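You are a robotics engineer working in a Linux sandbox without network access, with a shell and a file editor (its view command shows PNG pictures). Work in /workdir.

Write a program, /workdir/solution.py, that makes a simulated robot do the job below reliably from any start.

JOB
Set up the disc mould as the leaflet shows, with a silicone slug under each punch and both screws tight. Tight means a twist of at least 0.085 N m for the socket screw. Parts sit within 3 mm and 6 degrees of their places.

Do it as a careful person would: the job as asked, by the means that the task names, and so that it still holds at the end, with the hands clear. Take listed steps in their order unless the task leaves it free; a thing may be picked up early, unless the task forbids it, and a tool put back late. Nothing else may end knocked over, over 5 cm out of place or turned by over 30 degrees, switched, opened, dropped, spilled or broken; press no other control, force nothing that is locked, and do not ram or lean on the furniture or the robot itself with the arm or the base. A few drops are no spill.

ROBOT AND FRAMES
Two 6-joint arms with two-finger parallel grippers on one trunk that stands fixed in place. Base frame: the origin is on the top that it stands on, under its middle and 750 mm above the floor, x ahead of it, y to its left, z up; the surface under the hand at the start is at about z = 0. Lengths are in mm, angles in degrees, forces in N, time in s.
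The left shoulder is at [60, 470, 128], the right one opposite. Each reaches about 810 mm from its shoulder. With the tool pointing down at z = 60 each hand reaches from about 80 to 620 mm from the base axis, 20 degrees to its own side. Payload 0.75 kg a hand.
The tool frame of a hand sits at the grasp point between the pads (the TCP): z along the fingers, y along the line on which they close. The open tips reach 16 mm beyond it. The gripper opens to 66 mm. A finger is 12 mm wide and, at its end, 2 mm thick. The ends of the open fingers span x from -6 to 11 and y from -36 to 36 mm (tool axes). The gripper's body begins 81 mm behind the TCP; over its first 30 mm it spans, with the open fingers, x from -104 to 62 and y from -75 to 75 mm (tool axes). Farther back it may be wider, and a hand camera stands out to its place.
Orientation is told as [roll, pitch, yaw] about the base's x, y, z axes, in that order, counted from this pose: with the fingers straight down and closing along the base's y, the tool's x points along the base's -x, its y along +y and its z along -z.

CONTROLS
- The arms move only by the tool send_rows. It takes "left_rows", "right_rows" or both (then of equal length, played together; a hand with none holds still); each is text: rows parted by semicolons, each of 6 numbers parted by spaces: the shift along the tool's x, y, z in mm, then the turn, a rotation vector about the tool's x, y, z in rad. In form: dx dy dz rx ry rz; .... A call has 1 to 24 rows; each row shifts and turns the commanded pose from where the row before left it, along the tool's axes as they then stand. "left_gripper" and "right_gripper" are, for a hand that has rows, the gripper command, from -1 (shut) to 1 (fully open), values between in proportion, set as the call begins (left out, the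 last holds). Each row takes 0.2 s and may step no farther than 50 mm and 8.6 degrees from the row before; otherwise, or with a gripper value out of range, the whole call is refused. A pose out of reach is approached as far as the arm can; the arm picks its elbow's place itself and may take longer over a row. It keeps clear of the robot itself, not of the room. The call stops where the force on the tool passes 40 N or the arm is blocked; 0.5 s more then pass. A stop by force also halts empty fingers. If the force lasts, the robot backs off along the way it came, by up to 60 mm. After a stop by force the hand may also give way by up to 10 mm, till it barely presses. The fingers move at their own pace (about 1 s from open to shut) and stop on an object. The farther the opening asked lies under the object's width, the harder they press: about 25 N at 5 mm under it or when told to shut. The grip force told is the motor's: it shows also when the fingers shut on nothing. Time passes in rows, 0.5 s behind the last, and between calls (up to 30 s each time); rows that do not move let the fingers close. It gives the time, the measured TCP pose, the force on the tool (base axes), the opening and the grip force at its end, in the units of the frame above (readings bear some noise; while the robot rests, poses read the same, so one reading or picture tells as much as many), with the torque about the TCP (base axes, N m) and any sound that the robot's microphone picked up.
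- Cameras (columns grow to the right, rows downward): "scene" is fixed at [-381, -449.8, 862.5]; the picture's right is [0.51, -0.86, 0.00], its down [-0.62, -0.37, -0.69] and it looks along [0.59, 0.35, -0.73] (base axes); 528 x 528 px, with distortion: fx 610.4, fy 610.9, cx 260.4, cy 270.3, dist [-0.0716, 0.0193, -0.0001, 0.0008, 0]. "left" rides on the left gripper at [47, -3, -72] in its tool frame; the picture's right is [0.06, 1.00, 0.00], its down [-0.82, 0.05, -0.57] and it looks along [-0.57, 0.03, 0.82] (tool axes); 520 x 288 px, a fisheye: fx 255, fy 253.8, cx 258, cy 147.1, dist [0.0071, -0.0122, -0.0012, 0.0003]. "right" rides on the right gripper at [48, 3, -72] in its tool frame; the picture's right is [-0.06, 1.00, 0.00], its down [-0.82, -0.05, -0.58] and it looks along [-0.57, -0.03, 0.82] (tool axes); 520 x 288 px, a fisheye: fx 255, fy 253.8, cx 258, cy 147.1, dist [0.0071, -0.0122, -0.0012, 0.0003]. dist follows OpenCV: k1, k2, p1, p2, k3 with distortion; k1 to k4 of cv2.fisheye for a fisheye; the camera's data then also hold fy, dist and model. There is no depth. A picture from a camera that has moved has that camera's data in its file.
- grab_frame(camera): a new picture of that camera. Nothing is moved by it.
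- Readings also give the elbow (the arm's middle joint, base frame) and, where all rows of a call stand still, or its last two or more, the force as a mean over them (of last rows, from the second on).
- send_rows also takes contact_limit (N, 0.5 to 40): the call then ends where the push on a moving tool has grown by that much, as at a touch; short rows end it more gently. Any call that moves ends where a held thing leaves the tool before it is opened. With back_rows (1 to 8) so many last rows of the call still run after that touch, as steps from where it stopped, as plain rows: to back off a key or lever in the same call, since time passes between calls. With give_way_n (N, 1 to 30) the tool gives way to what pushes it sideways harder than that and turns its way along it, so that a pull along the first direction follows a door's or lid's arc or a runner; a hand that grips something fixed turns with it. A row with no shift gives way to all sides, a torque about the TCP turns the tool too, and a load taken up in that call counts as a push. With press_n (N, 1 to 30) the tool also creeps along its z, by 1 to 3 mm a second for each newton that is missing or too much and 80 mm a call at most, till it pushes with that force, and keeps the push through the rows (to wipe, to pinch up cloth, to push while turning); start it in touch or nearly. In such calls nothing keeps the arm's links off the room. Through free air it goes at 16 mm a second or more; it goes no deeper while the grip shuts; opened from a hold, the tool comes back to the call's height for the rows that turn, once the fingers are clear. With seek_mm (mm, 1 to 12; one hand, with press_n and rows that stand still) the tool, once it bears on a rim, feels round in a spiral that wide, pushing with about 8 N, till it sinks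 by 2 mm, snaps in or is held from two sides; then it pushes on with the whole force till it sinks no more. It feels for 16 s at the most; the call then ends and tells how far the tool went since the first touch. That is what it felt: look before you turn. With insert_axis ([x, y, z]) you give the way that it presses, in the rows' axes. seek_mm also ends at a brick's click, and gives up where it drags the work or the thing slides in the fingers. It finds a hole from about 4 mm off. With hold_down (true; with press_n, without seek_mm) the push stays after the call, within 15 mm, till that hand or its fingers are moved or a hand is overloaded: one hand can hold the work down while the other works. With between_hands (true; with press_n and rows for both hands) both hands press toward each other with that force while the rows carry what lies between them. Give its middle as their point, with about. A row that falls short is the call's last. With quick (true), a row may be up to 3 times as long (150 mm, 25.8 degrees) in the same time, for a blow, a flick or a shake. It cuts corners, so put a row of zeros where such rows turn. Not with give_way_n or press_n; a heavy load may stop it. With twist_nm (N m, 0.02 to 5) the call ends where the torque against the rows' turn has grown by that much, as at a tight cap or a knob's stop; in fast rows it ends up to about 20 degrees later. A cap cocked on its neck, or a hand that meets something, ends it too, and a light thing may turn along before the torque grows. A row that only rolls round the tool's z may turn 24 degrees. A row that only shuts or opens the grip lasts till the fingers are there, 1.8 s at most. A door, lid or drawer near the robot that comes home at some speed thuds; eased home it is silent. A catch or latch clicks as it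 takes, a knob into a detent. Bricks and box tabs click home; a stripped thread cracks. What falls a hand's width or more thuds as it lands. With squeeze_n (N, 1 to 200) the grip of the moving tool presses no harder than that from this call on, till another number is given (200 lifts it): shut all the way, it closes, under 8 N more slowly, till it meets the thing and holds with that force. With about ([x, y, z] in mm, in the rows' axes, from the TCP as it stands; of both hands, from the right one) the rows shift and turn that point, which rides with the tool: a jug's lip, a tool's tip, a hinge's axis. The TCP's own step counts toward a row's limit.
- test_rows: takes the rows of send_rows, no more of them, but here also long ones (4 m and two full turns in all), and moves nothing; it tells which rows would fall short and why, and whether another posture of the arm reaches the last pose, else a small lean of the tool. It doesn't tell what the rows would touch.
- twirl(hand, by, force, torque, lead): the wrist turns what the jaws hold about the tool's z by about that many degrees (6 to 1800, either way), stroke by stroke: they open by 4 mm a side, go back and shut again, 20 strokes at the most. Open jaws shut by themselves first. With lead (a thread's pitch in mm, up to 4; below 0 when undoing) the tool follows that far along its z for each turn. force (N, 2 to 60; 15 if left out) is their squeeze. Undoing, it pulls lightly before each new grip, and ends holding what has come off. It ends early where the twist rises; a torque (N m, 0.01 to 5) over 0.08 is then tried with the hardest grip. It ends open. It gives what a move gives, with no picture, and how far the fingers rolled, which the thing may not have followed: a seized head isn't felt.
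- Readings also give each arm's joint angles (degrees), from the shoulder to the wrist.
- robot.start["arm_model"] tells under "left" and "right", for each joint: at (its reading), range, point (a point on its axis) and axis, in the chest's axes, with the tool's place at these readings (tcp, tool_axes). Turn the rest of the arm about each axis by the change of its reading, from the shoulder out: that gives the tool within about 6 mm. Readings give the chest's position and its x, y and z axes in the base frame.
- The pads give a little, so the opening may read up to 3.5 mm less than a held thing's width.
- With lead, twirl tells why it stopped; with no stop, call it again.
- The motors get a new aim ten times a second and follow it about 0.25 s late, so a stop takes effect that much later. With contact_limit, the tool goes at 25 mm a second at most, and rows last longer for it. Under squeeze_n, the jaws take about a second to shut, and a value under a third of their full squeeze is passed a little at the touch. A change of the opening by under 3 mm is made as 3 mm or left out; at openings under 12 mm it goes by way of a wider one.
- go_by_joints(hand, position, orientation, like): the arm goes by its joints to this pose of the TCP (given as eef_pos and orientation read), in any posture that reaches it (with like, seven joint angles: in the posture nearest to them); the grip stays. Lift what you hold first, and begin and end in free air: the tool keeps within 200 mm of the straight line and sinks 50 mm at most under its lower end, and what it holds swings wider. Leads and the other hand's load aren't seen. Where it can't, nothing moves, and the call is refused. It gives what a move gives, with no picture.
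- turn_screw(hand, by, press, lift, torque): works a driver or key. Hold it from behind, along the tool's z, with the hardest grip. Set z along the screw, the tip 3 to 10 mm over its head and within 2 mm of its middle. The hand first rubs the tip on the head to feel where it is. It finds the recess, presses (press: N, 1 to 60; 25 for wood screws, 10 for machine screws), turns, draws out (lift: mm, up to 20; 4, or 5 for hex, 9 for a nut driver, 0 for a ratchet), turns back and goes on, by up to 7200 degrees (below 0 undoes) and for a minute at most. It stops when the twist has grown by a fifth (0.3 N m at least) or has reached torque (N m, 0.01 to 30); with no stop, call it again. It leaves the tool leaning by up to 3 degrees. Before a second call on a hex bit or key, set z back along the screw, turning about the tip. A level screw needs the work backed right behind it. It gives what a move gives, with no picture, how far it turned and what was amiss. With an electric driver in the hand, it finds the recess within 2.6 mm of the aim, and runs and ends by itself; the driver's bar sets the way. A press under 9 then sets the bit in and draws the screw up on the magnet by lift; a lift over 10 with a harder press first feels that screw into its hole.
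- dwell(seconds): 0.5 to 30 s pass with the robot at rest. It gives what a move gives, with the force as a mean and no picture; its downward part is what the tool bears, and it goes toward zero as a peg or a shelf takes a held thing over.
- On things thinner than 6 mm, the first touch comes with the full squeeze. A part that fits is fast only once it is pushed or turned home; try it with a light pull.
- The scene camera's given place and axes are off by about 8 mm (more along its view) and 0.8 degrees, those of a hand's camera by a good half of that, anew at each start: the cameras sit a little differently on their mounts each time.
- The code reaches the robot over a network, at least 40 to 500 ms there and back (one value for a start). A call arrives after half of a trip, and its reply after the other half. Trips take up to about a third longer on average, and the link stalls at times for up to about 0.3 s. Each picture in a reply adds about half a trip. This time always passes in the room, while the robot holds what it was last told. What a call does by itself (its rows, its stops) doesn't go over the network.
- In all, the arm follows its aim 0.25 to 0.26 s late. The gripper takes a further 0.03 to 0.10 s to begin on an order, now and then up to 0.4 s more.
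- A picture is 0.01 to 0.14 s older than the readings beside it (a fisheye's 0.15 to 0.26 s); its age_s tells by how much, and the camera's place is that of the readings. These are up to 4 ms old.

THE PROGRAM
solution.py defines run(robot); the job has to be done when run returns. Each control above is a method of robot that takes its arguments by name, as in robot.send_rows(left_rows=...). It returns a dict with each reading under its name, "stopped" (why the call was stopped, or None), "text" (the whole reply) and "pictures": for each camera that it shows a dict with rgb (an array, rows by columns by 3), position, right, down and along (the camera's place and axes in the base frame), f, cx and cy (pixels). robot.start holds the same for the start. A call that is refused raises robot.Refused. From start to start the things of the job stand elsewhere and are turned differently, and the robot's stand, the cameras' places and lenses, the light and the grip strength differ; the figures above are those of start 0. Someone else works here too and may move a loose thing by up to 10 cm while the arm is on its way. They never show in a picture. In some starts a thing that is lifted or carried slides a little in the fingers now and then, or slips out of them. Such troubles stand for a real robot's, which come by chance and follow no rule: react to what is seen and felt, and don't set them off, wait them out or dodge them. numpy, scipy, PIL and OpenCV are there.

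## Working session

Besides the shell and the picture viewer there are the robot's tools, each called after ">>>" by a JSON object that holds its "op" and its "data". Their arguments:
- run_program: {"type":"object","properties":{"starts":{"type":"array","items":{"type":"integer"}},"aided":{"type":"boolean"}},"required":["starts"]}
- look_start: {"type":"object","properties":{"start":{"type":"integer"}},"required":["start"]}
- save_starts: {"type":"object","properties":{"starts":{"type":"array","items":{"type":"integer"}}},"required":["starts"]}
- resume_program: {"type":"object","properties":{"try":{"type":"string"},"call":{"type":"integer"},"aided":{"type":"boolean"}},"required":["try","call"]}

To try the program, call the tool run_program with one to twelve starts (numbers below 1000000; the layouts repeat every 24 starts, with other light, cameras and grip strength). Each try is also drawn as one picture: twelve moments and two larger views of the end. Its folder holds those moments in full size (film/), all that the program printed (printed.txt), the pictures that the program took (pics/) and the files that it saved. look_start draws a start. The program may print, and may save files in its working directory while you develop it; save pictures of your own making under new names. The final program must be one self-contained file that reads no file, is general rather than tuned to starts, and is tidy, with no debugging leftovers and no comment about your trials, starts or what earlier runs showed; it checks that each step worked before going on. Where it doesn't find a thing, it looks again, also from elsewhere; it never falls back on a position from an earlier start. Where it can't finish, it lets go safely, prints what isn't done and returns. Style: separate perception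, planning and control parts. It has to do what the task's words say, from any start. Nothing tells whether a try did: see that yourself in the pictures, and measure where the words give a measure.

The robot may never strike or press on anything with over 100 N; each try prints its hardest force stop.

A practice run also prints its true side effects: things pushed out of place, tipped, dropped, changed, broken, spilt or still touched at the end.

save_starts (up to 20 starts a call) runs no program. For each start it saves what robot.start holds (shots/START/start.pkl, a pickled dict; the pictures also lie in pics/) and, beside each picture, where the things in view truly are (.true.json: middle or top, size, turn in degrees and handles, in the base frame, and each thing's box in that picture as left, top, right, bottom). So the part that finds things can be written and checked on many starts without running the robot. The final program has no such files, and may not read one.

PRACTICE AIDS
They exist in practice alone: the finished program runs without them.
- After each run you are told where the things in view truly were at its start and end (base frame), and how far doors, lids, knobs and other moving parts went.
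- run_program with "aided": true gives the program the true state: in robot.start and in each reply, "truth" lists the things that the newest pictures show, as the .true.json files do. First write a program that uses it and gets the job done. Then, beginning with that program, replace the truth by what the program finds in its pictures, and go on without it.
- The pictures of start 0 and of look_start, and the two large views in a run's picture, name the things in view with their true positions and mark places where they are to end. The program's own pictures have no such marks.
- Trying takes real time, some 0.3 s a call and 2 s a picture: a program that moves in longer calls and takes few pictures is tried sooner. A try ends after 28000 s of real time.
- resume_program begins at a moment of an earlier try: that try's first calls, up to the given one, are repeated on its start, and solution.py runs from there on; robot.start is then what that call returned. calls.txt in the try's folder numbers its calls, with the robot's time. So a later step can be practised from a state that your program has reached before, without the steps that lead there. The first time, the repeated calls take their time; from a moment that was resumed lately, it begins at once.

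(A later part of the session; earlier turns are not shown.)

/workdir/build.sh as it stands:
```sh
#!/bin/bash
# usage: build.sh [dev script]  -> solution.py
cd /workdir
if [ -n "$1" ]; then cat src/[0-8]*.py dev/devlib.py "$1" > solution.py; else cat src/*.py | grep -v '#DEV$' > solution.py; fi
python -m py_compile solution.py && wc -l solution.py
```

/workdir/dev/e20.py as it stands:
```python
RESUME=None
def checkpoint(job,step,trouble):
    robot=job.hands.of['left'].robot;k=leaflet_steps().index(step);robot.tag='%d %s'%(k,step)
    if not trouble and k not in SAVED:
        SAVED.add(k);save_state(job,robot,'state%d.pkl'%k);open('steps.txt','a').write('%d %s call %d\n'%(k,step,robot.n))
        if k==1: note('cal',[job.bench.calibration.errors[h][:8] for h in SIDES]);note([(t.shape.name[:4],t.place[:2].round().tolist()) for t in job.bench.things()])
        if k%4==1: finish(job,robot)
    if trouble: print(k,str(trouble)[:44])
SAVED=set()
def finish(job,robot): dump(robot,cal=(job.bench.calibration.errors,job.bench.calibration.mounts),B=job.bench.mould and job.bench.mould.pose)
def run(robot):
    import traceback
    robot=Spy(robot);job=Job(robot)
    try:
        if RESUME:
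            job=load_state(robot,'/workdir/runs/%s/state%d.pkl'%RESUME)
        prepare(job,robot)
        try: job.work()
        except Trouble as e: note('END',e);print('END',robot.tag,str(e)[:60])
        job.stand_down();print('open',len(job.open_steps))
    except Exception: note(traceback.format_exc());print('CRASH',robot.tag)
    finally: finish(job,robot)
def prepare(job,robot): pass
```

```bash
cd /workdir && ./build.sh dev/e20.py && cat src/20_picture* src/22_calib* src/24_find*
```

```text
2480 solution.py


# ======================================================================================================
# Perception: pictures, and shapes fitted to their edges
# ======================================================================================================

class Picture:
    """A picture of a hand camera, with the arm's joints and the fingers' opening at that moment."""

    def __init__(self, data, side, joints, opening):
        self.side, self.joints, self.opening = side, joints, opening
        self.focal = np.array([data["f"], data["fy"]])
        self.centre = np.array([data["cx"], data["cy"]])
        self.distortion = np.asarray(data["dist"], float)
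        self.rgb = cv2.GaussianBlur(np.asarray(data["rgb"], np.float32), (0, 0), 0.7)
        rows, columns = self.rgb.shape[:2]
        self.lens = np.zeros((rows, columns), np.uint8)
        cv2.circle(self.lens, (columns // 2, rows // 2), columns // 2 - 4, 1, -1)
        self.lens[:3] = self.lens[-3:] = 0
        self.clear = self.lens

    def bend(self, angle):
        k, square = self.distortion, angle ** 2
        return 1 + square * (k[0] + square * (k[1] + square * (k[2] + square * k[3])))

    def project(self, points):
        out = np.hypot(points[..., 0], points[..., 1]) + 1e-9
        angle = np.minimum(np.arctan2(out, points[..., 2]), 1.6)
        return self.centre + self.focal * points[..., :2] * (angle * self.bend(angle) / out)[..., None]

    def rays(self, pixels):
        flat = (pixels - self.centre) / self.focal
        bent = norm(flat, axis=-1, keepdims=True) + 1e-9
        angle = bent
        for _ in range(5):
            angle = bent / self.bend(angle)
        return np.concatenate([flat / bent * np.sin(angle), np.cos(angle)], axis=-1)

    def mask_fingers(self, tool_camera):
        covered = np.zeros_like(self.lens)
        rows, columns = covered.shape
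        for outline, edge in zip(Fingers(self.opening).outlines(), (-40, columns + 40)):
            pixels = self.project(carry(inv(tool_camera), outline))
            knuckle = pixels[0, 1] - 14
            pixels = np.r_[pixels, [(edge, rows + 100), (edge, knuckle), (pixels[0, 0], knuckle)]]
            cv2.fillPoly(covered, [np.round(pixels).astype(np.int32)], 1)
        self.clear = self.lens * (cv2.dilate(covered, np.ones((5, 5))) == 0)

    def shows(self, pixels):
        column, row = np.round(pixels[..., 0]).astype(int), np.round(pixels[..., 1]).astype(int)
        rows, columns = self.clear.shape
        return self.clear[np.clip(row, 0, rows - 1), np.clip(column, 0, columns - 1)] > 0

    def sample(self, pixels, image=None):
        """Values at pixels, which come as rows of points."""
        pixels = np.asarray(pixels, np.float32)
        return cv2.remap(self.rgb if image is None else image, pixels[..., 0], pixels[..., 1], cv2.INTER_CUBIC,
                         borderMode=cv2.BORDER_REPLICATE)

    def edges_across(self, pixels, normals, reach, keep=3):
        """Offsets along the normals, and strengths (0 to 1), of the strongest edges near each pixel."""
        offsets = np.arange(-np.ceil(reach) - 1, np.ceil(reach) + 1.01, 0.5)
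        tangents = normals[:, ::-1] * (1, -1)
        profile = np.mean([self.sample((pixels + side * tangents)[:, None] + offsets[:, None] * normals[:, None])
                           for side in (-1, 0, 1)], axis=0)
        slope = norm(profile[:, 2:] - profile[:, :-2], axis=2)
        before, here, after = slope[:, :-2], slope[:, 1:-1], slope[:, 2:]
        peaks = np.where((here > before) & (here >= after), here, 0)
        within = np.clip(0.5 * (before - after) / np.minimum(before - 2 * here + after, -1e-6), -0.5, 0.5)
        best = np.argsort(-peaks, axis=1)[:, :keep]
        strength = np.take_along_axis(peaks, best, 1) ** 2
        return offsets[2:-2][best] + 0.5 * np.take_along_axis(within, best, 1), strength / (strength + 7.0 ** 2)


@dataclass
class Fit:
    """A part's pose in the camera's frame. The information is that of a small step in the part's own frame."""
    pose: np.ndarray
    score: float = 0.0
    seen: float = 0.0
    information: np.ndarray = field(default_factory=lambda: np.zeros((6, 6)))


def spread(shift, degrees):
    """The covariance of a small step, from standard deviations."""
    return np.diag(np.r_[np.broadcast_to(shift, 3), np.radians(np.broadcast_to(degrees, 3))] ** 2)


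def adjoint(a_b):
    """Maps a small step in frame b to the same motion as a step in frame a."""
    rotation = a_b[:3, :3]
    return np.block([[rotation, np.cross(a_b[:3, 3], rotation.T).T], [np.zeros((3, 3)), rotation]])


def spread_in(a_b, covariance):
    """A covariance given in frame b, seen in frame a."""
    return adjoint(a_b) @ covariance @ adjoint(a_b).T


def pixels_and_normals(picture, camera_part, points, tangents):
    pixels = picture.project(carry(camera_part, points))
    along = picture.project(carry(camera_part, points + 0.1 * tangents)) - pixels
    return pixels, along[:, ::-1] * (1, -1) / (norm(along, axis=1, keepdims=True) + 1e-12)


def visible_edges(picture, shape, camera_part, blockers):
    """The shape's edge points that the picture shows, their pixels and normals, and their share of all its edges."""
    points, tangents = shape.edges(inv(camera_part)[:3, 3])
    pixels, normals = pixels_and_normals(picture, camera_part, points, tangents)
    seen = picture.shows(pixels) & ~hidden_by(blockers, carry(camera_part, points), np.zeros(3))
    return points[seen], pixels[seen], normals[seen], seen.sum() / max(len(seen), 1)


COARSE = (7.0, 5.0, 3.5, 2.2, 1.4, 1.0, 0.8)
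FINE = (3.0, 2.0, 1.3, 0.9, 0.8)


def fit_shape(picture, shape, guess, covariance, widths=FINE, blockers=(), start=None):
    """Moves a shape from its guessed pose until its edges lie on the picture's, searching ever more narrowly.

    The covariance tells how far the guess may be off. Blockers are things in the camera's frame that hide edges.
    """
    current, prior = guess if start is None else start, inv(covariance)
    nudges = np.array([0.01] * 3 + [1e-4] * 3)
    for width in widths:
        points, pixels, normals, seen = visible_edges(picture, shape, current, blockers)
        if len(points) < 10:
            return Fit(current)
        offsets, strength = picture.edges_across(pixels, normals, max(3.0, 2 * width))

        def slide(at):
            return ((picture.project(carry(at, points)) - pixels) * normals).sum(1)

        slopes = np.stack([slide(current @ step_pose(step)) for step in np.diag(nudges)], 1) / nudges
        for _ in range(3):
            misses = offsets - slide(current)[:, None]
            weights = strength * np.exp(-0.5 * (misses / width) ** 2)
            weights /= (weights.sum(1, keepdims=True) + 0.15) * (1.5 * width) ** 2
            information = slopes.T @ (slopes * weights.sum(1)[:, None])
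            pull = slopes.T @ (weights * misses).sum(1) - prior @ step_of(inv(guess) @ current)
            current = current @ step_pose(np.linalg.solve(information + prior, pull))
    return Fit(current, (strength * np.exp(-0.5 * misses ** 2)).max(1).mean(), seen, information)


def fit_around(picture, shape, guess, covariance, offsets, widths=FINE, blockers=()):
    """The best fit among those that start from these offsets of the guess, given in the part's frame."""
    fits = [fit_shape(picture, shape, guess, covariance, widths, blockers, guess @ offset) for offset in offsets]
    return max(fits, key=lambda fit: fit.score * min(fit.seen, 0.5))


def star(radius, count=6):
    """No shift, and shifts of this length in all level directions."""
    return [pose()] + [pose(shift) for shift in ring(0, 0, 0, radius, count)[0]]


def fit_resting(picture, camera, thing, covariance, offsets, widths, blockers, shape=None):
    """Fits a thing of the base frame. Covariance and offsets are given in level axes at its middle."""
    level = inv(thing.pose) @ pose(thing.middle)
    return fit_around(picture, shape or thing.shape, inv(camera) @ thing.pose, spread_in(level, covariance),
                      [level @ offset @ inv(level) for offset in offsets], widths, blockers)


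# ======================================================================================================
# Perception: where the hands truly are
# ======================================================================================================

MOUNT_SPREAD = ((4.0, 3.5, 5.5), 0.45)
READING_SPREAD = spread(0.35, 0.12)


def fit_mount(pictures, tool_camera):
    """The camera's true pose on the gripper and its covariance, from the fingers in its pictures."""
    covariance, guess, fingers = spread(*MOUNT_SPREAD), inv(tool_camera), Fingers(pictures[0].opening)
    blend = copy.copy(pictures[0])
    blend.rgb = np.mean([picture.rgb for picture in pictures], axis=0)
    starts = [pose(shift) for shift in itertools.product(range(-12, 13, 4), range(-10, 11, 4), (-10, 0, 10))]
    best = fit_around(blend, fingers, guess, covariance, starts, COARSE)
    if best.score < 0.5:
        raise Trouble("the hand camera does not show the fingers")
    fits = [fit_shape(picture, fingers, guess, covariance, start=best.pose) for picture in pictures]
    best = max(fits, key=lambda fit: fit.score)
    fits = [fit for fit in fits if fit.score > 0.9 * best.score]
    step = np.mean([step_of(inv(best.pose) @ fit.pose) for fit in fits], axis=0)
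    return inv(best.pose @ step_pose(step)), inv(inv(covariance) + 2 * best.information)


@dataclass
class Sighting:
    """A flat part on the bench, as one picture shows it."""
    side: str
    joints: np.ndarray
    fit: Fit
    landmark: Thing


class Calibration:
    """Turns joint readings into true poses. It learns the arms' errors from flat parts seen from several places.

    Per arm it estimates six joint offsets, the sag of shoulder and elbow, and a small step of the camera's mount.
    """

    SIZE = 14

    def __init__(self, arms):
        self.arms = arms
        self.errors = {side: np.zeros(self.SIZE) for side in arms}
        self.mounts, self.priors = {}, {}
        self.sightings = []

    def set_mount(self, side, tool_camera, covariance):
        self.mounts[side] = tool_camera
        prior = np.diag(np.r_[1.2, 0.8, 0.8, 3.0, 1.5, 2.0, 0.5, 0.5, np.ones(6)] ** 2)
        prior[8:, 8:] = covariance
        self.priors[side] = inv(prior)

    def mount(self, side):
        return step_pose(self.errors[side][8:]) @ self.mounts[side]

    def error_map(self, side, joints):
        """The joints' errors per unit of the first eight estimated values."""
        _, points, _ = self.arms[side].chain(joints)
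        levers = [norm((points[4] - points[k])[:2]) / 300 - typical for k, typical in ((1, 1.3), (2, 0.9))]
        return np.c_[np.eye(6), np.eye(6)[:, 1:3] * levers]

    def offset(self, side, joints):
        return self.error_map(side, joints) @ self.errors[side][:8]

    def tool(self, side, joints):
        """The true pose of the tool at these joint readings."""
        return self.arms[side].tool(joints + self.offset(side, joints))

    def camera(self, picture):
        return self.tool(picture.side, picture.joints) @ self.mount(picture.side)

    def joints(self, side, tool):
        """The joint readings at which the tool truly has this pose."""
        true = self.arms[side].joints(tool)
        return true - self.offset(side, true - self.offset(side, true))

    def add(self, picture, fit, landmark):
        self.sightings.append(Sighting(picture.side, picture.joints, fit, landmark))
        for _ in range(2):
            self.improve()

    def improve(self):
        """One Gauss-Newton step on the arms' errors and the landmarks' places."""
        landmarks = list({id(s.landmark): s.landmark for s in self.sightings}.values())
        first = {side: k * self.SIZE for k, side in enumerate(self.arms)}
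        base = self.SIZE * len(self.arms)
        size = base + 3 * len(landmarks)
        normal, pull = 1e-6 * np.eye(size), np.zeros(size)
        for side, prior in self.priors.items():
            own = slice(first[side], first[side] + self.SIZE)
            normal[own, own] += prior
            pull[own] -= prior @ self.errors[side]
        for sighting in self.sightings:
            side, error_map = sighting.side, self.error_map(sighting.side, sighting.joints)
            true = sighting.joints + error_map @ self.errors[side][:8]
            tool_part = self.mount(side) @ sighting.fit.pose
            seen = self.arms[side].tool(true) @ tool_part
            miss = step_of(inv(sighting.landmark.pose) @ seen)
            slopes = np.zeros((6, size))
            by_joints = np.kron(np.eye(2), seen[:3, :3].T) @ self.arms[side].jacobian(true, seen[:3, 3])
            slopes[:, first[side]:first[side] + self.SIZE] = np.c_[by_joints @ error_map, adjoint(inv(tool_part))]
            at = base + 3 * landmarks.index(sighting.landmark)
            slopes[(0, 1, 5), (at, at + 1, at + 2)] = -1
            weight = inv(inv(sighting.fit.information + inv(spread(50, 20))) + spread_in(inv(tool_part), READING_SPREAD))
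            weight /= 1 + miss @ weight @ miss / 60 * (len(self.sightings) > 6)
            normal += slopes.T @ weight @ slopes
            pull -= slopes.T @ weight @ miss
        step = np.linalg.solve(normal, pull)
        for side in self.arms:
            self.errors[side] += step[first[side]:first[side] + self.SIZE]
        for landmark, (x, y, yaw) in zip(landmarks, step[base:].reshape(-1, 3)):
            landmark.pose = landmark.pose @ flat_pose(x, y, np.degrees(yaw))


# ======================================================================================================
# Perception: finding things anywhere in a picture
# ======================================================================================================

BENCH_LOW, BENCH_HIGH = np.array([-130.0, -560.0]), np.array([520.0, 560.0])


def tints(rgb):
    """Red against green, blue against green (both logarithmic), and green."""
    logs = np.log(np.maximum(rgb, 0) + 8)
    return logs[..., 0] - logs[..., 1], logs[..., 2] - logs[..., 1], rgb[..., 1]


def has_colour(rgb, colour):
    red, blue, green = tints(rgb)
    neutral = (np.abs(red) < 0.13) & (np.abs(blue) < 0.16)
    mat = (red < -0.09) & (blue < 0.1)
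    return {"mat": mat,
            "mat or its sheen": mat | ((red < 0.03) & (np.abs(blue) < 0.16) & (green < 140)),
            "steel": neutral & (green > 45),
            "white": neutral & (green > 115),
            "red": red > 0.3,
            "blue": (red < -0.25) & (blue > 0.08),
            "brass": (red > -0.06) & ((blue < -0.25) | (green > 200)),
            "beige": (red > -0.06) & (red < 0.3) & (blue < 0.0) & (green > 70),
            "black": (np.abs(red) < 0.25) & (np.abs(blue) < 0.3)}[colour]


class Overhead:
    """A picture redrawn as a map of one level over the bench. Rows run along x and columns along y."""

    def __init__(self, picture, camera, level, cell):
        reach = 1.7 * (camera[2, 3] - level)
        low, high = np.maximum(camera[:2, 3] - reach, BENCH_LOW), np.minimum(camera[:2, 3] + reach, BENCH_HIGH)
        x, y = np.meshgrid(*[np.arange(a, max(b, a + 20), cell) for a, b in zip(low, high)], indexing="ij")
        self.eye, self.cell, self.points = camera[:3, 3], cell, np.dstack([x, y, np.full(x.shape, level)])
        pixels = picture.project(carry(inv(camera), self.points))
        self.rgb = picture.sample(pixels)
        self.valid = picture.shows(pixels) & (norm(self.points[..., :2] - camera[:2, 3], axis=2) < reach)

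    def edge_field(self, blur):
        """Edges as vectors of doubled angle and of length up to one, so that light and dark may be either way."""
        along_x, along_y = (cv2.Sobel(self.rgb, -1, *order, scale=0.125) for order in ((0, 1), (1, 0)))
        xx, xy, yy = ((a * b).sum(2) for a, b in ((along_x, along_x), (along_x, along_y), (along_y, along_y)))
        weight = cv2.erode(self.valid.astype(np.float32), np.ones((3, 3))) / (xx + yy + 6.0 ** 2)
        return [cv2.GaussianBlur(part * weight, (0, 0), blur) for part in (xx - yy, 2 * xy)]

    def peaks(self, values, least, count):
        """The cells of the highest local maxima."""
        cells = np.argwhere((values > least) & (values == cv2.dilate(values, np.ones((7, 7)))))
        return sorted(map(tuple, cells), key=lambda cell: -values[cell])[:count]

    def busy_places(self, size, others, count):
        """The places that have most edges within about this size, apart from those of the known things."""
        edges = np.maximum(np.hypot(*self.edge_field(0.5)) - 0.25, 0)
        cells = tuple(np.argwhere(edges > 0).T)
        edges[cells] *= ~hidden_by(others, self.points[cells], self.eye, 5.0)
        density = cv2.GaussianBlur(edges, (0, 0), size / 3 / self.cell)
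        return [self.points[cell] for cell in self.peaks(density, 0.3 / size, count)]

    def matches(self, shape, count, blur=0.7):
        """The upright poses at which the edges of the shape's top match best."""
        field_parts, valid = self.edge_field(blur), self.valid.astype(np.float32)
        points, tangents = shape.top_edges()
        half = int(norm(points[:, :2], axis=1).max() / self.cell) + 2
        best, best_yaw = np.zeros(valid.shape, np.float32), np.zeros(valid.shape)
        for yaw in np.arange(0.0, 360.0 if shape is BOLSTER else 180.0, 4.0) if isinstance(shape, Block) else [0.0]:
            cells = np.round(carry(flat_pose(0, 0, yaw), points)[:, :2] / self.cell).astype(int) + half
            doubled = 2 * (np.arctan2(tangents[:, 1], tangents[:, 0]) + np.radians(yaw + 90))
            sums = []
            for image, weights in zip([*field_parts, valid], (np.cos(doubled), np.sin(doubled), 1.0)):
                kernel = np.zeros((2 * half + 1, 2 * half + 1), np.float32)
                np.add.at(kernel, tuple(cells.T), weights)
                sums.append(cv2.filter2D(image, -1, kernel / len(points), borderType=cv2.BORDER_CONSTANT))
            score = (sums[0] + sums[1]) / np.maximum(sums[2], 0.7)
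            best, best_yaw = np.maximum(best, score), np.where(score > best, yaw, best_yaw)
        return [flat_pose(*self.points[cell][:2], best_yaw[cell], self.points[cell][2] - shape.height)
                for cell in self.peaks(best, 0.22, count)]


def colour_share(picture, points, colour, blockers=()):
    """The share of these points, given in the camera's frame, that show a colour; None if too few are in sight."""
    pixels = picture.project(points)
    seen = picture.shows(pixels) & ~hidden_by(blockers, points, np.zeros(3))
    return has_colour(picture.sample(pixels[seen][None]), colour).mean() if seen.sum() > 5 else None


def has_its_colour(picture, shape, camera_part, blockers, fallen=False):
    """Whether the top has the shape's colour. The side of a fallen part has lights and shades, but is not green."""
    if fallen:
        axis = line(UP, UP * (shape.height - 1), 16)[0]
        mat = colour_share(picture, carry(camera_part, axis), "mat", blockers)
        return mat is not None and mat < 0.5
    return (colour_share(picture, carry(camera_part, shape.face()), shape.colour, blockers) or 0) > 0.5


def looks_like(picture, shape, camera_part, blockers, fallen=False):
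    """Whether a thing has its colour, with the mat around it."""
    if fallen:
        points = join([ring(0, 0, z, shape.radius + 7, 12) for z in (-7, shape.height / 2, shape.height + 7)])[0]
    else:
        points = shape.surround(9)
    around = colour_share(picture, carry(camera_part, points), "mat or its sheen", [*blockers, Thing(shape, camera_part)])
    return has_its_colour(picture, shape, camera_part, blockers, fallen) and (around is None or around > 0.5)


def find_loose(picture, camera, shape, others, rough=False):
    """Fits of all things of one shape that stand on the mat, the best first. Rough is for an uncalibrated arm."""
    flat = isinstance(shape, Block)
    cell = 2.5 if flat else float(np.clip((camera[2, 3] - shape.height) / 220, 0.7, 1.3))
    blockers, found = [other.seen_from(camera) for other in others], []
    for guess in Overhead(picture, camera, shape.height, cell).matches(shape, 5 if flat else 14):
        taken = others + [Thing(shape, camera @ fit.pose) for fit in found]
        if any(thing.shape.distance(carry(inv(thing.pose), guess[None, :3, 3] + 5 * UP))[0] < 7 for thing in taken):
            continue
        guess = inv(camera) @ guess
        if not looks_like(picture, shape, guess, blockers):
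            continue
        covariance = spread_in(inv(guess), spread(9, 3)) if rough else spread((3, 3, 1.5), (0.4, 0.4, 3))
        starts = [pose(), flat_pose(0, 0, 180)] if shape is BOLSTER else [pose()]
        fit = max((fit_around(picture, shape, guess @ start, covariance, star(4, 4) if rough else [pose()],
                              COARSE if flat else FINE, blockers) for start in starts), key=lambda fit: fit.score)
        if fit.score > (0.72 if flat else 0.58) and fit.seen > 0.5 and looks_like(picture, shape, fit.pose, blockers):
            found.append(fit)
    return sorted(found, key=lambda fit: -fit.score)


def find_fallen(picture, camera, shape, others):
    """Fits of the things of one shape that have fallen over on the mat."""
    blockers, found = [other.seen_from(camera) for other in others], []
    for place in Overhead(picture, camera, shape.radius, 1.5).busy_places(max(shape.height, 2 * shape.radius), others, 6):
        guesses = [Thing(shape, resting(shape, place, yaw, tilt)) for tilt in shape.rests
                   for yaw in (range(0, 360, 24) if tilt < 180 else [0])]
        fits = [fit_resting(picture, camera, guess, spread((6, 6, 1), (1, 1, 14)), [pose()], COARSE, blockers)
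                for guess in guesses if looks_like(picture, shape, inv(camera) @ guess.pose, blockers, fallen=True)]
        found += [fit for fit in sorted(fits, key=lambda fit: -fit.score)[:1] if fit.score > 0.58 and fit.seen > 0.5]
    return found


def paper_rim(picture, camera, others):
    """Points of the bench at which, going ahead, the mat gives way to paper."""
    view = Overhead(picture, camera, 0.0, 3.0)
    paper, mat = (has_colour(view.rgb, colour) & view.valid for colour in ("white", "mat"))
    paper |= has_colour(view.rgb, "beige") & (view.rgb[..., 1] > 170) & view.valid
    rim = np.roll(paper, -1, 0) & paper & ~np.roll(paper, 1, 0) & (np.roll(mat, 2, 0) | np.roll(mat, 4, 0))
    points = view.points[rim & (view.points[..., 0] > 180)]
    return points[~hidden_by(others, points, view.eye, 9.0)]


def fit_leaflet(rim):
    """The leaflet on its stand, which leans back from the longest straight part of the rim; None if there is none."""
    best = (25, None, None)
    for yaw in np.arange(-50.0, 50.0, 1.5):
        points = carry(flat_pose(0, 0, -yaw), rim)
        counts = np.convolve(np.bincount(np.clip(points[:, 0] / 3, 0, 400).astype(int), minlength=4), np.ones(4), "same")
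        if counts.max() > best[0]:
            best = (counts.max(), yaw, points[np.abs(points[:, 0] - 3 * counts.argmax()) < 8])
    _, yaw, points = best
    if yaw is None:
        return None
    first, last = np.percentile(points[:, 1], (1, 99))
    width = max(last - first, 2 * LEAFLET_WIDTH - (last - first)) + 30
    foot = flat_pose(0, 0, yaw) @ pose((np.median(points[:, 0]), (first + last) / 2, 0))
    return Thing(Block("leaflet", "white", 80.0, width, LEAFLET_HEIGHT),
                 foot @ pose(rotation=turn((0, np.radians(LEAFLET_LEAN), 0))) @ pose((40, 0, 0)))
```

>>> {"op": "run_program", "data": {"starts": [13,14,15,16], "aided": true}}

```text
start 13: the program ran to its end; ended at 1471 s after 1223 calls; force stops 0; side effects: none; picture: runs/031_start13/film.png
truly, at the start (base frame, mm): mould bolster middle [150.0, -20.0, 14.0], turned -114.0 degrees; cavity insert middle [29.0, 109.0, 20.0], turned -67.0 degrees; silicone slug middle [293.0, -98.0, 6.0], turned -81.0 degrees; brass punch middle [44.0, -88.0, 14.0], turned -92.0 degrees; cavity insert middle [-12.0, 171.0, 20.0], turned -117.0 degrees; silicone slug middle [234.0, -234.0, 6.0], turned -95.0 degrees; brass punch middle [77.0, -255.0, 14.0], turned -93.0 degrees; cavity insert middle [115.0, 337.0, 20.0], turned -126.0 degrees; silicone slug middle [147.0, -164.0, 6.0], turned -111.0 degrees; brass punch middle [115.0, -302.0, 14.0], turned -68.0 degrees; retainer plate middle [127.0, 214.0, 6.0], turned -101.0 degrees; press plate middle [224.0, 226.0, 6.0], turned -85.0 degrees; guide pillar middle [290.0, -267.0, 44.0], turned -94.0 degrees; guide pillar middle [286.0, -316.0, 44.0], turned -94.0 degrees; stem thermometer middle [281.0, -374.0, 28.0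], turned -94.0 degrees; socket screw middle [296.0, -177.0, 26.0], turned -94.0 degrees
truly, at the end (base frame, mm): mould bolster middle [150.0, -20.0, 14.0], turned -114.0 degrees; cavity insert middle [155.0, -9.0, 30.0], turned -94.0 degrees; brass punch middle [170.0, 24.0, 54.0], turned -88.0 degrees; cavity insert middle [140.0, -42.0, 30.0], turned -96.0 degrees; cavity insert middle [170.0, 24.0, 30.0], turned -129.0 degrees; retainer plate middle [155.0, -8.0, 34.0], turned -115.0 degrees; press plate middle [156.0, -10.0, 74.0], turned -115.0 degrees; guide pillar middle [195.0, 47.0, 50.0], turned -94.0 degrees; guide pillar middle [115.0, -66.0, 50.0], turned -74.0 degrees; stem thermometer middle [115.0, -100.0, 34.0], turned -75.0 degrees; socket screw middle [170.0, 58.0, 33.0], turned -75.0 degrees; pin holder middle [289.0, -277.0, 13.0], turned -94.0 degrees; key rest middle [12.0, -215.0, 8.0], turned -103.0 degrees; leaflet middle [454.0, 81.0, 133.0], turned -83.0 degrees; hex key middle [17.0, -195.0, 19.0], turned -103.0 degrees
4 the left arm was stopped in row 7 (left hand
12 this grasp of the slug does not suit its sea
17 the right arm was stopped in row 7 (right ha
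open 0

start 14: the program ran to its end; ended at 1730 s after 1165 calls; force stops 0; side effects: none; picture: runs/031_start14/film.png
truly, at the start (base frame, mm): mould bolster middle [178.0, -20.0, 14.0], turned -81.0 degrees; cavity insert middle [106.0, 121.0, 20.0], turned -57.0 degrees; silicone slug middle [203.0, -228.0, 6.0], turned -68.0 degrees; brass punch middle [8.0, -124.0, 14.0], turned -78.0 degrees; cavity insert middle [84.0, 184.0, 20.0], turned -72.0 degrees; brass punch middle [185.0, -171.0, 14.0], turned -115.0 degrees; cavity insert middle [6.0, 279.0, 20.0], turned -99.0 degrees; silicone slug middle [120.0, -321.0, 6.0], turned -69.0 degrees; brass punch middle [142.0, -233.0, 14.0], turned -92.0 degrees; retainer plate middle [187.0, 195.0, 6.0], turned -82.0 degrees; press plate middle [313.0, 82.0, 6.0], turned -57.0 degrees; guide pillar middle [277.0, -214.0, 44.0], turned -96.0 degrees; guide pillar middle [272.0, -264.0, 44.0], turned -96.0 degrees; stem thermometer middle [266.0, -322.0, 28.0], turned -96.0 degrees; socket screw middle [286.0, -125.0, 26.0], turned -96.0 degrees; socket screw middle [282.0, -166.0, 26.0], turned -96.0 degrees
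truly, at the end (base frame, mm): mould bolster middle [179.0, -20.0, 14.0], turned -81.0 degrees; retainer plate middle [177.0, -8.0, 34.0], turned -80.0 degrees; press plate middle [177.0, -10.0, 74.0], turned -81.0 degrees; guide pillar middle [179.0, 61.0, 50.0], turned -69.0 degrees; guide pillar middle [175.0, -78.0, 50.0], turned -75.0 degrees; stem thermometer middle [193.0, -107.0, 34.0], turned -70.0 degrees; pin holder middle [276.0, -224.0, 13.0], turned -96.0 degrees; leaflet middle [495.0, -169.0, 133.0], turned -91.0 degrees; key rest middle [44.0, -228.0, 8.0], turned -109.0 degrees; hex key middle [51.0, -209.0, 19.0], turned -109.0 degrees; stock carton middle [547.0, 411.0, 50.0], turned -93.0 degrees
13 this grasp of the slug does not suit its sea
open 0

start 15: the program ran to its end; ended at 1603 s after 1325 calls; force stops 0; side effects: none; picture: runs/031_start15/film.png
truly, at the start (base frame, mm): mould bolster middle [111.0, -19.0, 14.0], turned -92.0 degrees; cavity insert middle [4.0, 131.0, 20.0], turned -103.0 degrees; silicone slug middle [162.0, -186.0, 6.0], turned -66.0 degrees; brass punch middle [-3.0, -159.0, 14.0], turned -87.0 degrees; cavity insert middle [31.0, 220.0, 20.0], turned -61.0 degrees; silicone slug middle [122.0, -243.0, 6.0], turned -107.0 degrees; brass punch middle [74.0, -215.0, 14.0], turned -84.0 degrees; cavity insert middle [-56.0, 181.0, 20.0], turned -124.0 degrees; silicone slug middle [64.0, -294.0, 6.0], turned -98.0 degrees; brass punch middle [109.0, -340.0, 14.0], turned -72.0 degrees; retainer plate middle [152.0, 207.0, 6.0], turned -101.0 degrees; press plate middle [250.0, 226.0, 6.0], turned -91.0 degrees; guide pillar middle [227.0, -220.0, 44.0], turned -84.0 degrees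; guide pillar middle [233.0, -269.0, 44.0], turned -84.0 degrees; stem thermometer middle [239.0, -327.0, 28.0], turned -84.0 degrees; socket screw middle [218.0, -130.0, 26.0], turned -84.0 degrees
truly, at the end (base frame, mm): mould bolster middle [111.0, -18.0, 14.0], turned -92.0 degrees; retainer plate middle [112.0, -6.0, 34.0], turned -92.0 degrees; press plate middle [109.0, -7.0, 74.0], turned -92.0 degrees; guide pillar middle [126.0, 61.0, 50.0], turned -73.0 degrees; guide pillar middle [95.0, -74.0, 50.0], turned -57.0 degrees; stem thermometer middle [107.0, -105.0, 34.0], turned -124.0 degrees; socket screw middle [122.0, -75.0, 33.0], turned -84.0 degrees; pin holder middle [228.0, -230.0, 13.0], turned -84.0 degrees; stock carton middle [497.0, 461.0, 50.0], turned -93.0 degrees; key rest middle [-5.0, -294.0, 8.0], turned -65.0 degrees; hex key middle [-13.0, -276.0, 19.0], turned -65.0 degrees; leaflet middle [440.0, 47.0, 133.0], turned -93.0 degrees
1 the left arm was stopped in row 5 (left hand
13 this grasp of the slug does not suit its sea
16 the punch does not go in
16 the punch is not home
open 0

start 16: the program ran to its end; ended at 1664 s after 1176 calls; force stops 0; side effects: none; picture: runs/031_start16/film.png
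truly, at the start (base frame, mm): mould bolster middle [209.0, 2.0, 14.0], turned -79.0 degrees; silicone slug middle [197.0, -195.0, 6.0], turned -104.0 degrees; brass punch middle [29.0, -103.0, 14.0], turned -80.0 degrees; cavity insert middle [39.0, 185.0, 20.0], turned -119.0 degrees; silicone slug middle [189.0, -234.0, 6.0], turned -118.0 degrees; brass punch middle [127.0, -169.0, 14.0], turned -84.0 degrees; cavity insert middle [141.0, 330.0, 20.0], turned -78.0 degrees; silicone slug middle [240.0, -178.0, 6.0], turned -81.0 degrees; brass punch middle [137.0, -336.0, 14.0], turned -61.0 degrees; retainer plate middle [116.0, 159.0, 6.0], turned -89.0 degrees; press plate middle [283.0, 241.0, 6.0], turned -121.0 degrees; guide pillar middle [298.0, -167.0, 44.0], turned -90.0 degrees; guide pillar middle [298.0, -217.0, 44.0], turned -90.0 degrees; stem thermometer middle [298.0, -275.0, 28.0], turned -90.0 degrees; socket screw middle [298.0, -77.0, 26.0], turned -90.0 degrees; socket screw middle [298.0, -119.0, 26.0], turned -90.0 degrees
truly, at the end (base frame, mm): mould bolster middle [210.0, 2.0, 14.0], turned -79.0 degrees; retainer plate middle [207.0, 15.0, 34.0], turned -79.0 degrees; press plate middle [208.0, 13.0, 74.0], turned -80.0 degrees; guide pillar middle [207.0, -55.0, 50.0], turned -64.0 degrees; guide pillar middle [208.0, 83.0, 50.0], turned -78.0 degrees; stem thermometer middle [226.0, -84.0, 34.0], turned -35.0 degrees; socket screw middle [233.0, -50.0, 33.0], turned 68.0 degrees; pin holder middle [298.0, -177.0, 13.0], turned -90.0 degrees; key rest middle [57.0, -249.0, 8.0], turned -64.0 degrees; hex key middle [48.0, -231.0, 19.0], turned -64.0 degrees; stock carton middle [547.0, 461.0, 50.0], turned -93.0 degrees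; leaflet middle [495.0, 54.0, 133.0], turned -81.0 degrees
1 the insert is not where it was
3 the left arm was stopped in row 5 (left hand
19 the left arm was stopped in row 6 (left hand
open 0
```

```bash
cd /workdir
for s in 13 14 15 16; do echo "== $s"; grep -n -E "TROUBLE|put down" runs/031_start$s/notes.txt | cut -c1-260; done; cat tmp/sc.py; python tmp/sc.py 031
```

```text
== 13
111: 227 TROUBLE Trouble the left arm was stopped in row 7 (left hand): the held thing left the tool; the commanded pose is now the measured one
281: 763 TROUBLE Askew this grasp of the slug does not suit its seat
283: 765  put down [ 200. -140.    0.] 0 0
472:1027 TROUBLE Trouble the right arm was stopped in row 7 (right hand): the held thing left the tool; the commanded pose is now the measured one
== 14
304: 758 TROUBLE Askew this grasp of the slug does not suit its seat
306: 760  put down [ 100. -100.    0.] 0 -24
== 15
23:  96 TROUBLE Trouble the left arm was stopped in row 5 (left hand): the held thing left the tool; the commanded pose is now the measured one
291: 776 TROUBLE Askew this grasp of the slug does not suit its seat
293: 778  put down [ 300. -240.    0.] 0 -24
491:1048 TROUBLE Askew the punch does not go in
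493:1050  put down [ 320. -260.    0.] 0 -38
502:1066 TROUBLE Trouble the punch is not home
== 16
18:  84 TROUBLE Absent the insert is not where it was
74: 183 TROUBLE Trouble the left arm was stopped in row 5 (left hand): the held thing left the tool; the commanded pose is now the measured one
503:1076 TROUBLE Trouble the left arm was stopped in row 6 (left hand): the held thing left the tool; the commanded pose is now the measured one
exec(open('/workdir/dev/off.py').read())
for run in sorted(sum((glob.glob('/workdir/runs/%s_start*'%a) for a in sys.argv[1:]),[]),key=lambda r:int(r.split('start')[1])):
    d=loadlog(run.split('/')[-1]);H={};g=[]
    for e in d['log']:
        if e['kind']=='pic':
            for t in e['truth'] or []:
                if t['name']=='socket screw' and 30<t['centre'][2]<42:
                    k=t['centre'][1]>d['B'][1,3];v=(int(t['centre'][2]),int(t['yaw']),t['tilt'])
                    if not H.setdefault(k,[]) or H[k][-1]!=v:H[k].append(v)
        elif 'screw' in e['tag']:
            for h in('left','right'):
                if 7<e['r'][h+'_finger_gap']<10:g.append(e['r'][h+'_gripper_force'])
    print(run.split('/')[-1],'grip %.1f'%np.median(g) if g else '')
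    for k,v in H.items():
        first=[x for x in v if x[0]==39 and x[2]==0];home=[x[1] for x in v if x[0]==33]
        print('    ',k,' '.join('%d/%d'%x[:2]+('t%d'%x[2] if x[2] else '') for x in v),'| past 6 turns:',[int(wrap(first[-1][1]-y)) for y in home] if first else '')
031_start13 grip 33.0
     True 39/-58 36/77 33/-75 | past 6 turns: [17]
     False 39/-64t6 36/60 33/-66 33/-68 33/-79 33/-80 33/-79 | past 6 turns: 
031_start14 grip 30.0
     True 39/-52 36/76 33/-45 33/-47 33/-61 33/-62 | past 6 turns: [-7, -5, 9, 10]
     False 39/-86 36/44 33/-77 33/-81 33/-98 33/-99 | past 6 turns: [-9, -5, 12, 13]
031_start15 grip 33.0
     True 39/-56 36/-69 33/-78 | past 6 turns: [22]
     False 39/-63 36/53 33/-64 33/-71 33/-83 33/-85 33/-84 | past 6 turns: [1, 8, 20, 22, 21]
031_start16 grip 33.0
     True 39/-50 36/78 33/-39 33/-47 33/-65 33/-67 33/-66 | past 6 turns: [-11, -3, 15, 17, 16]
     False 33/68 | past 6 turns: 
```

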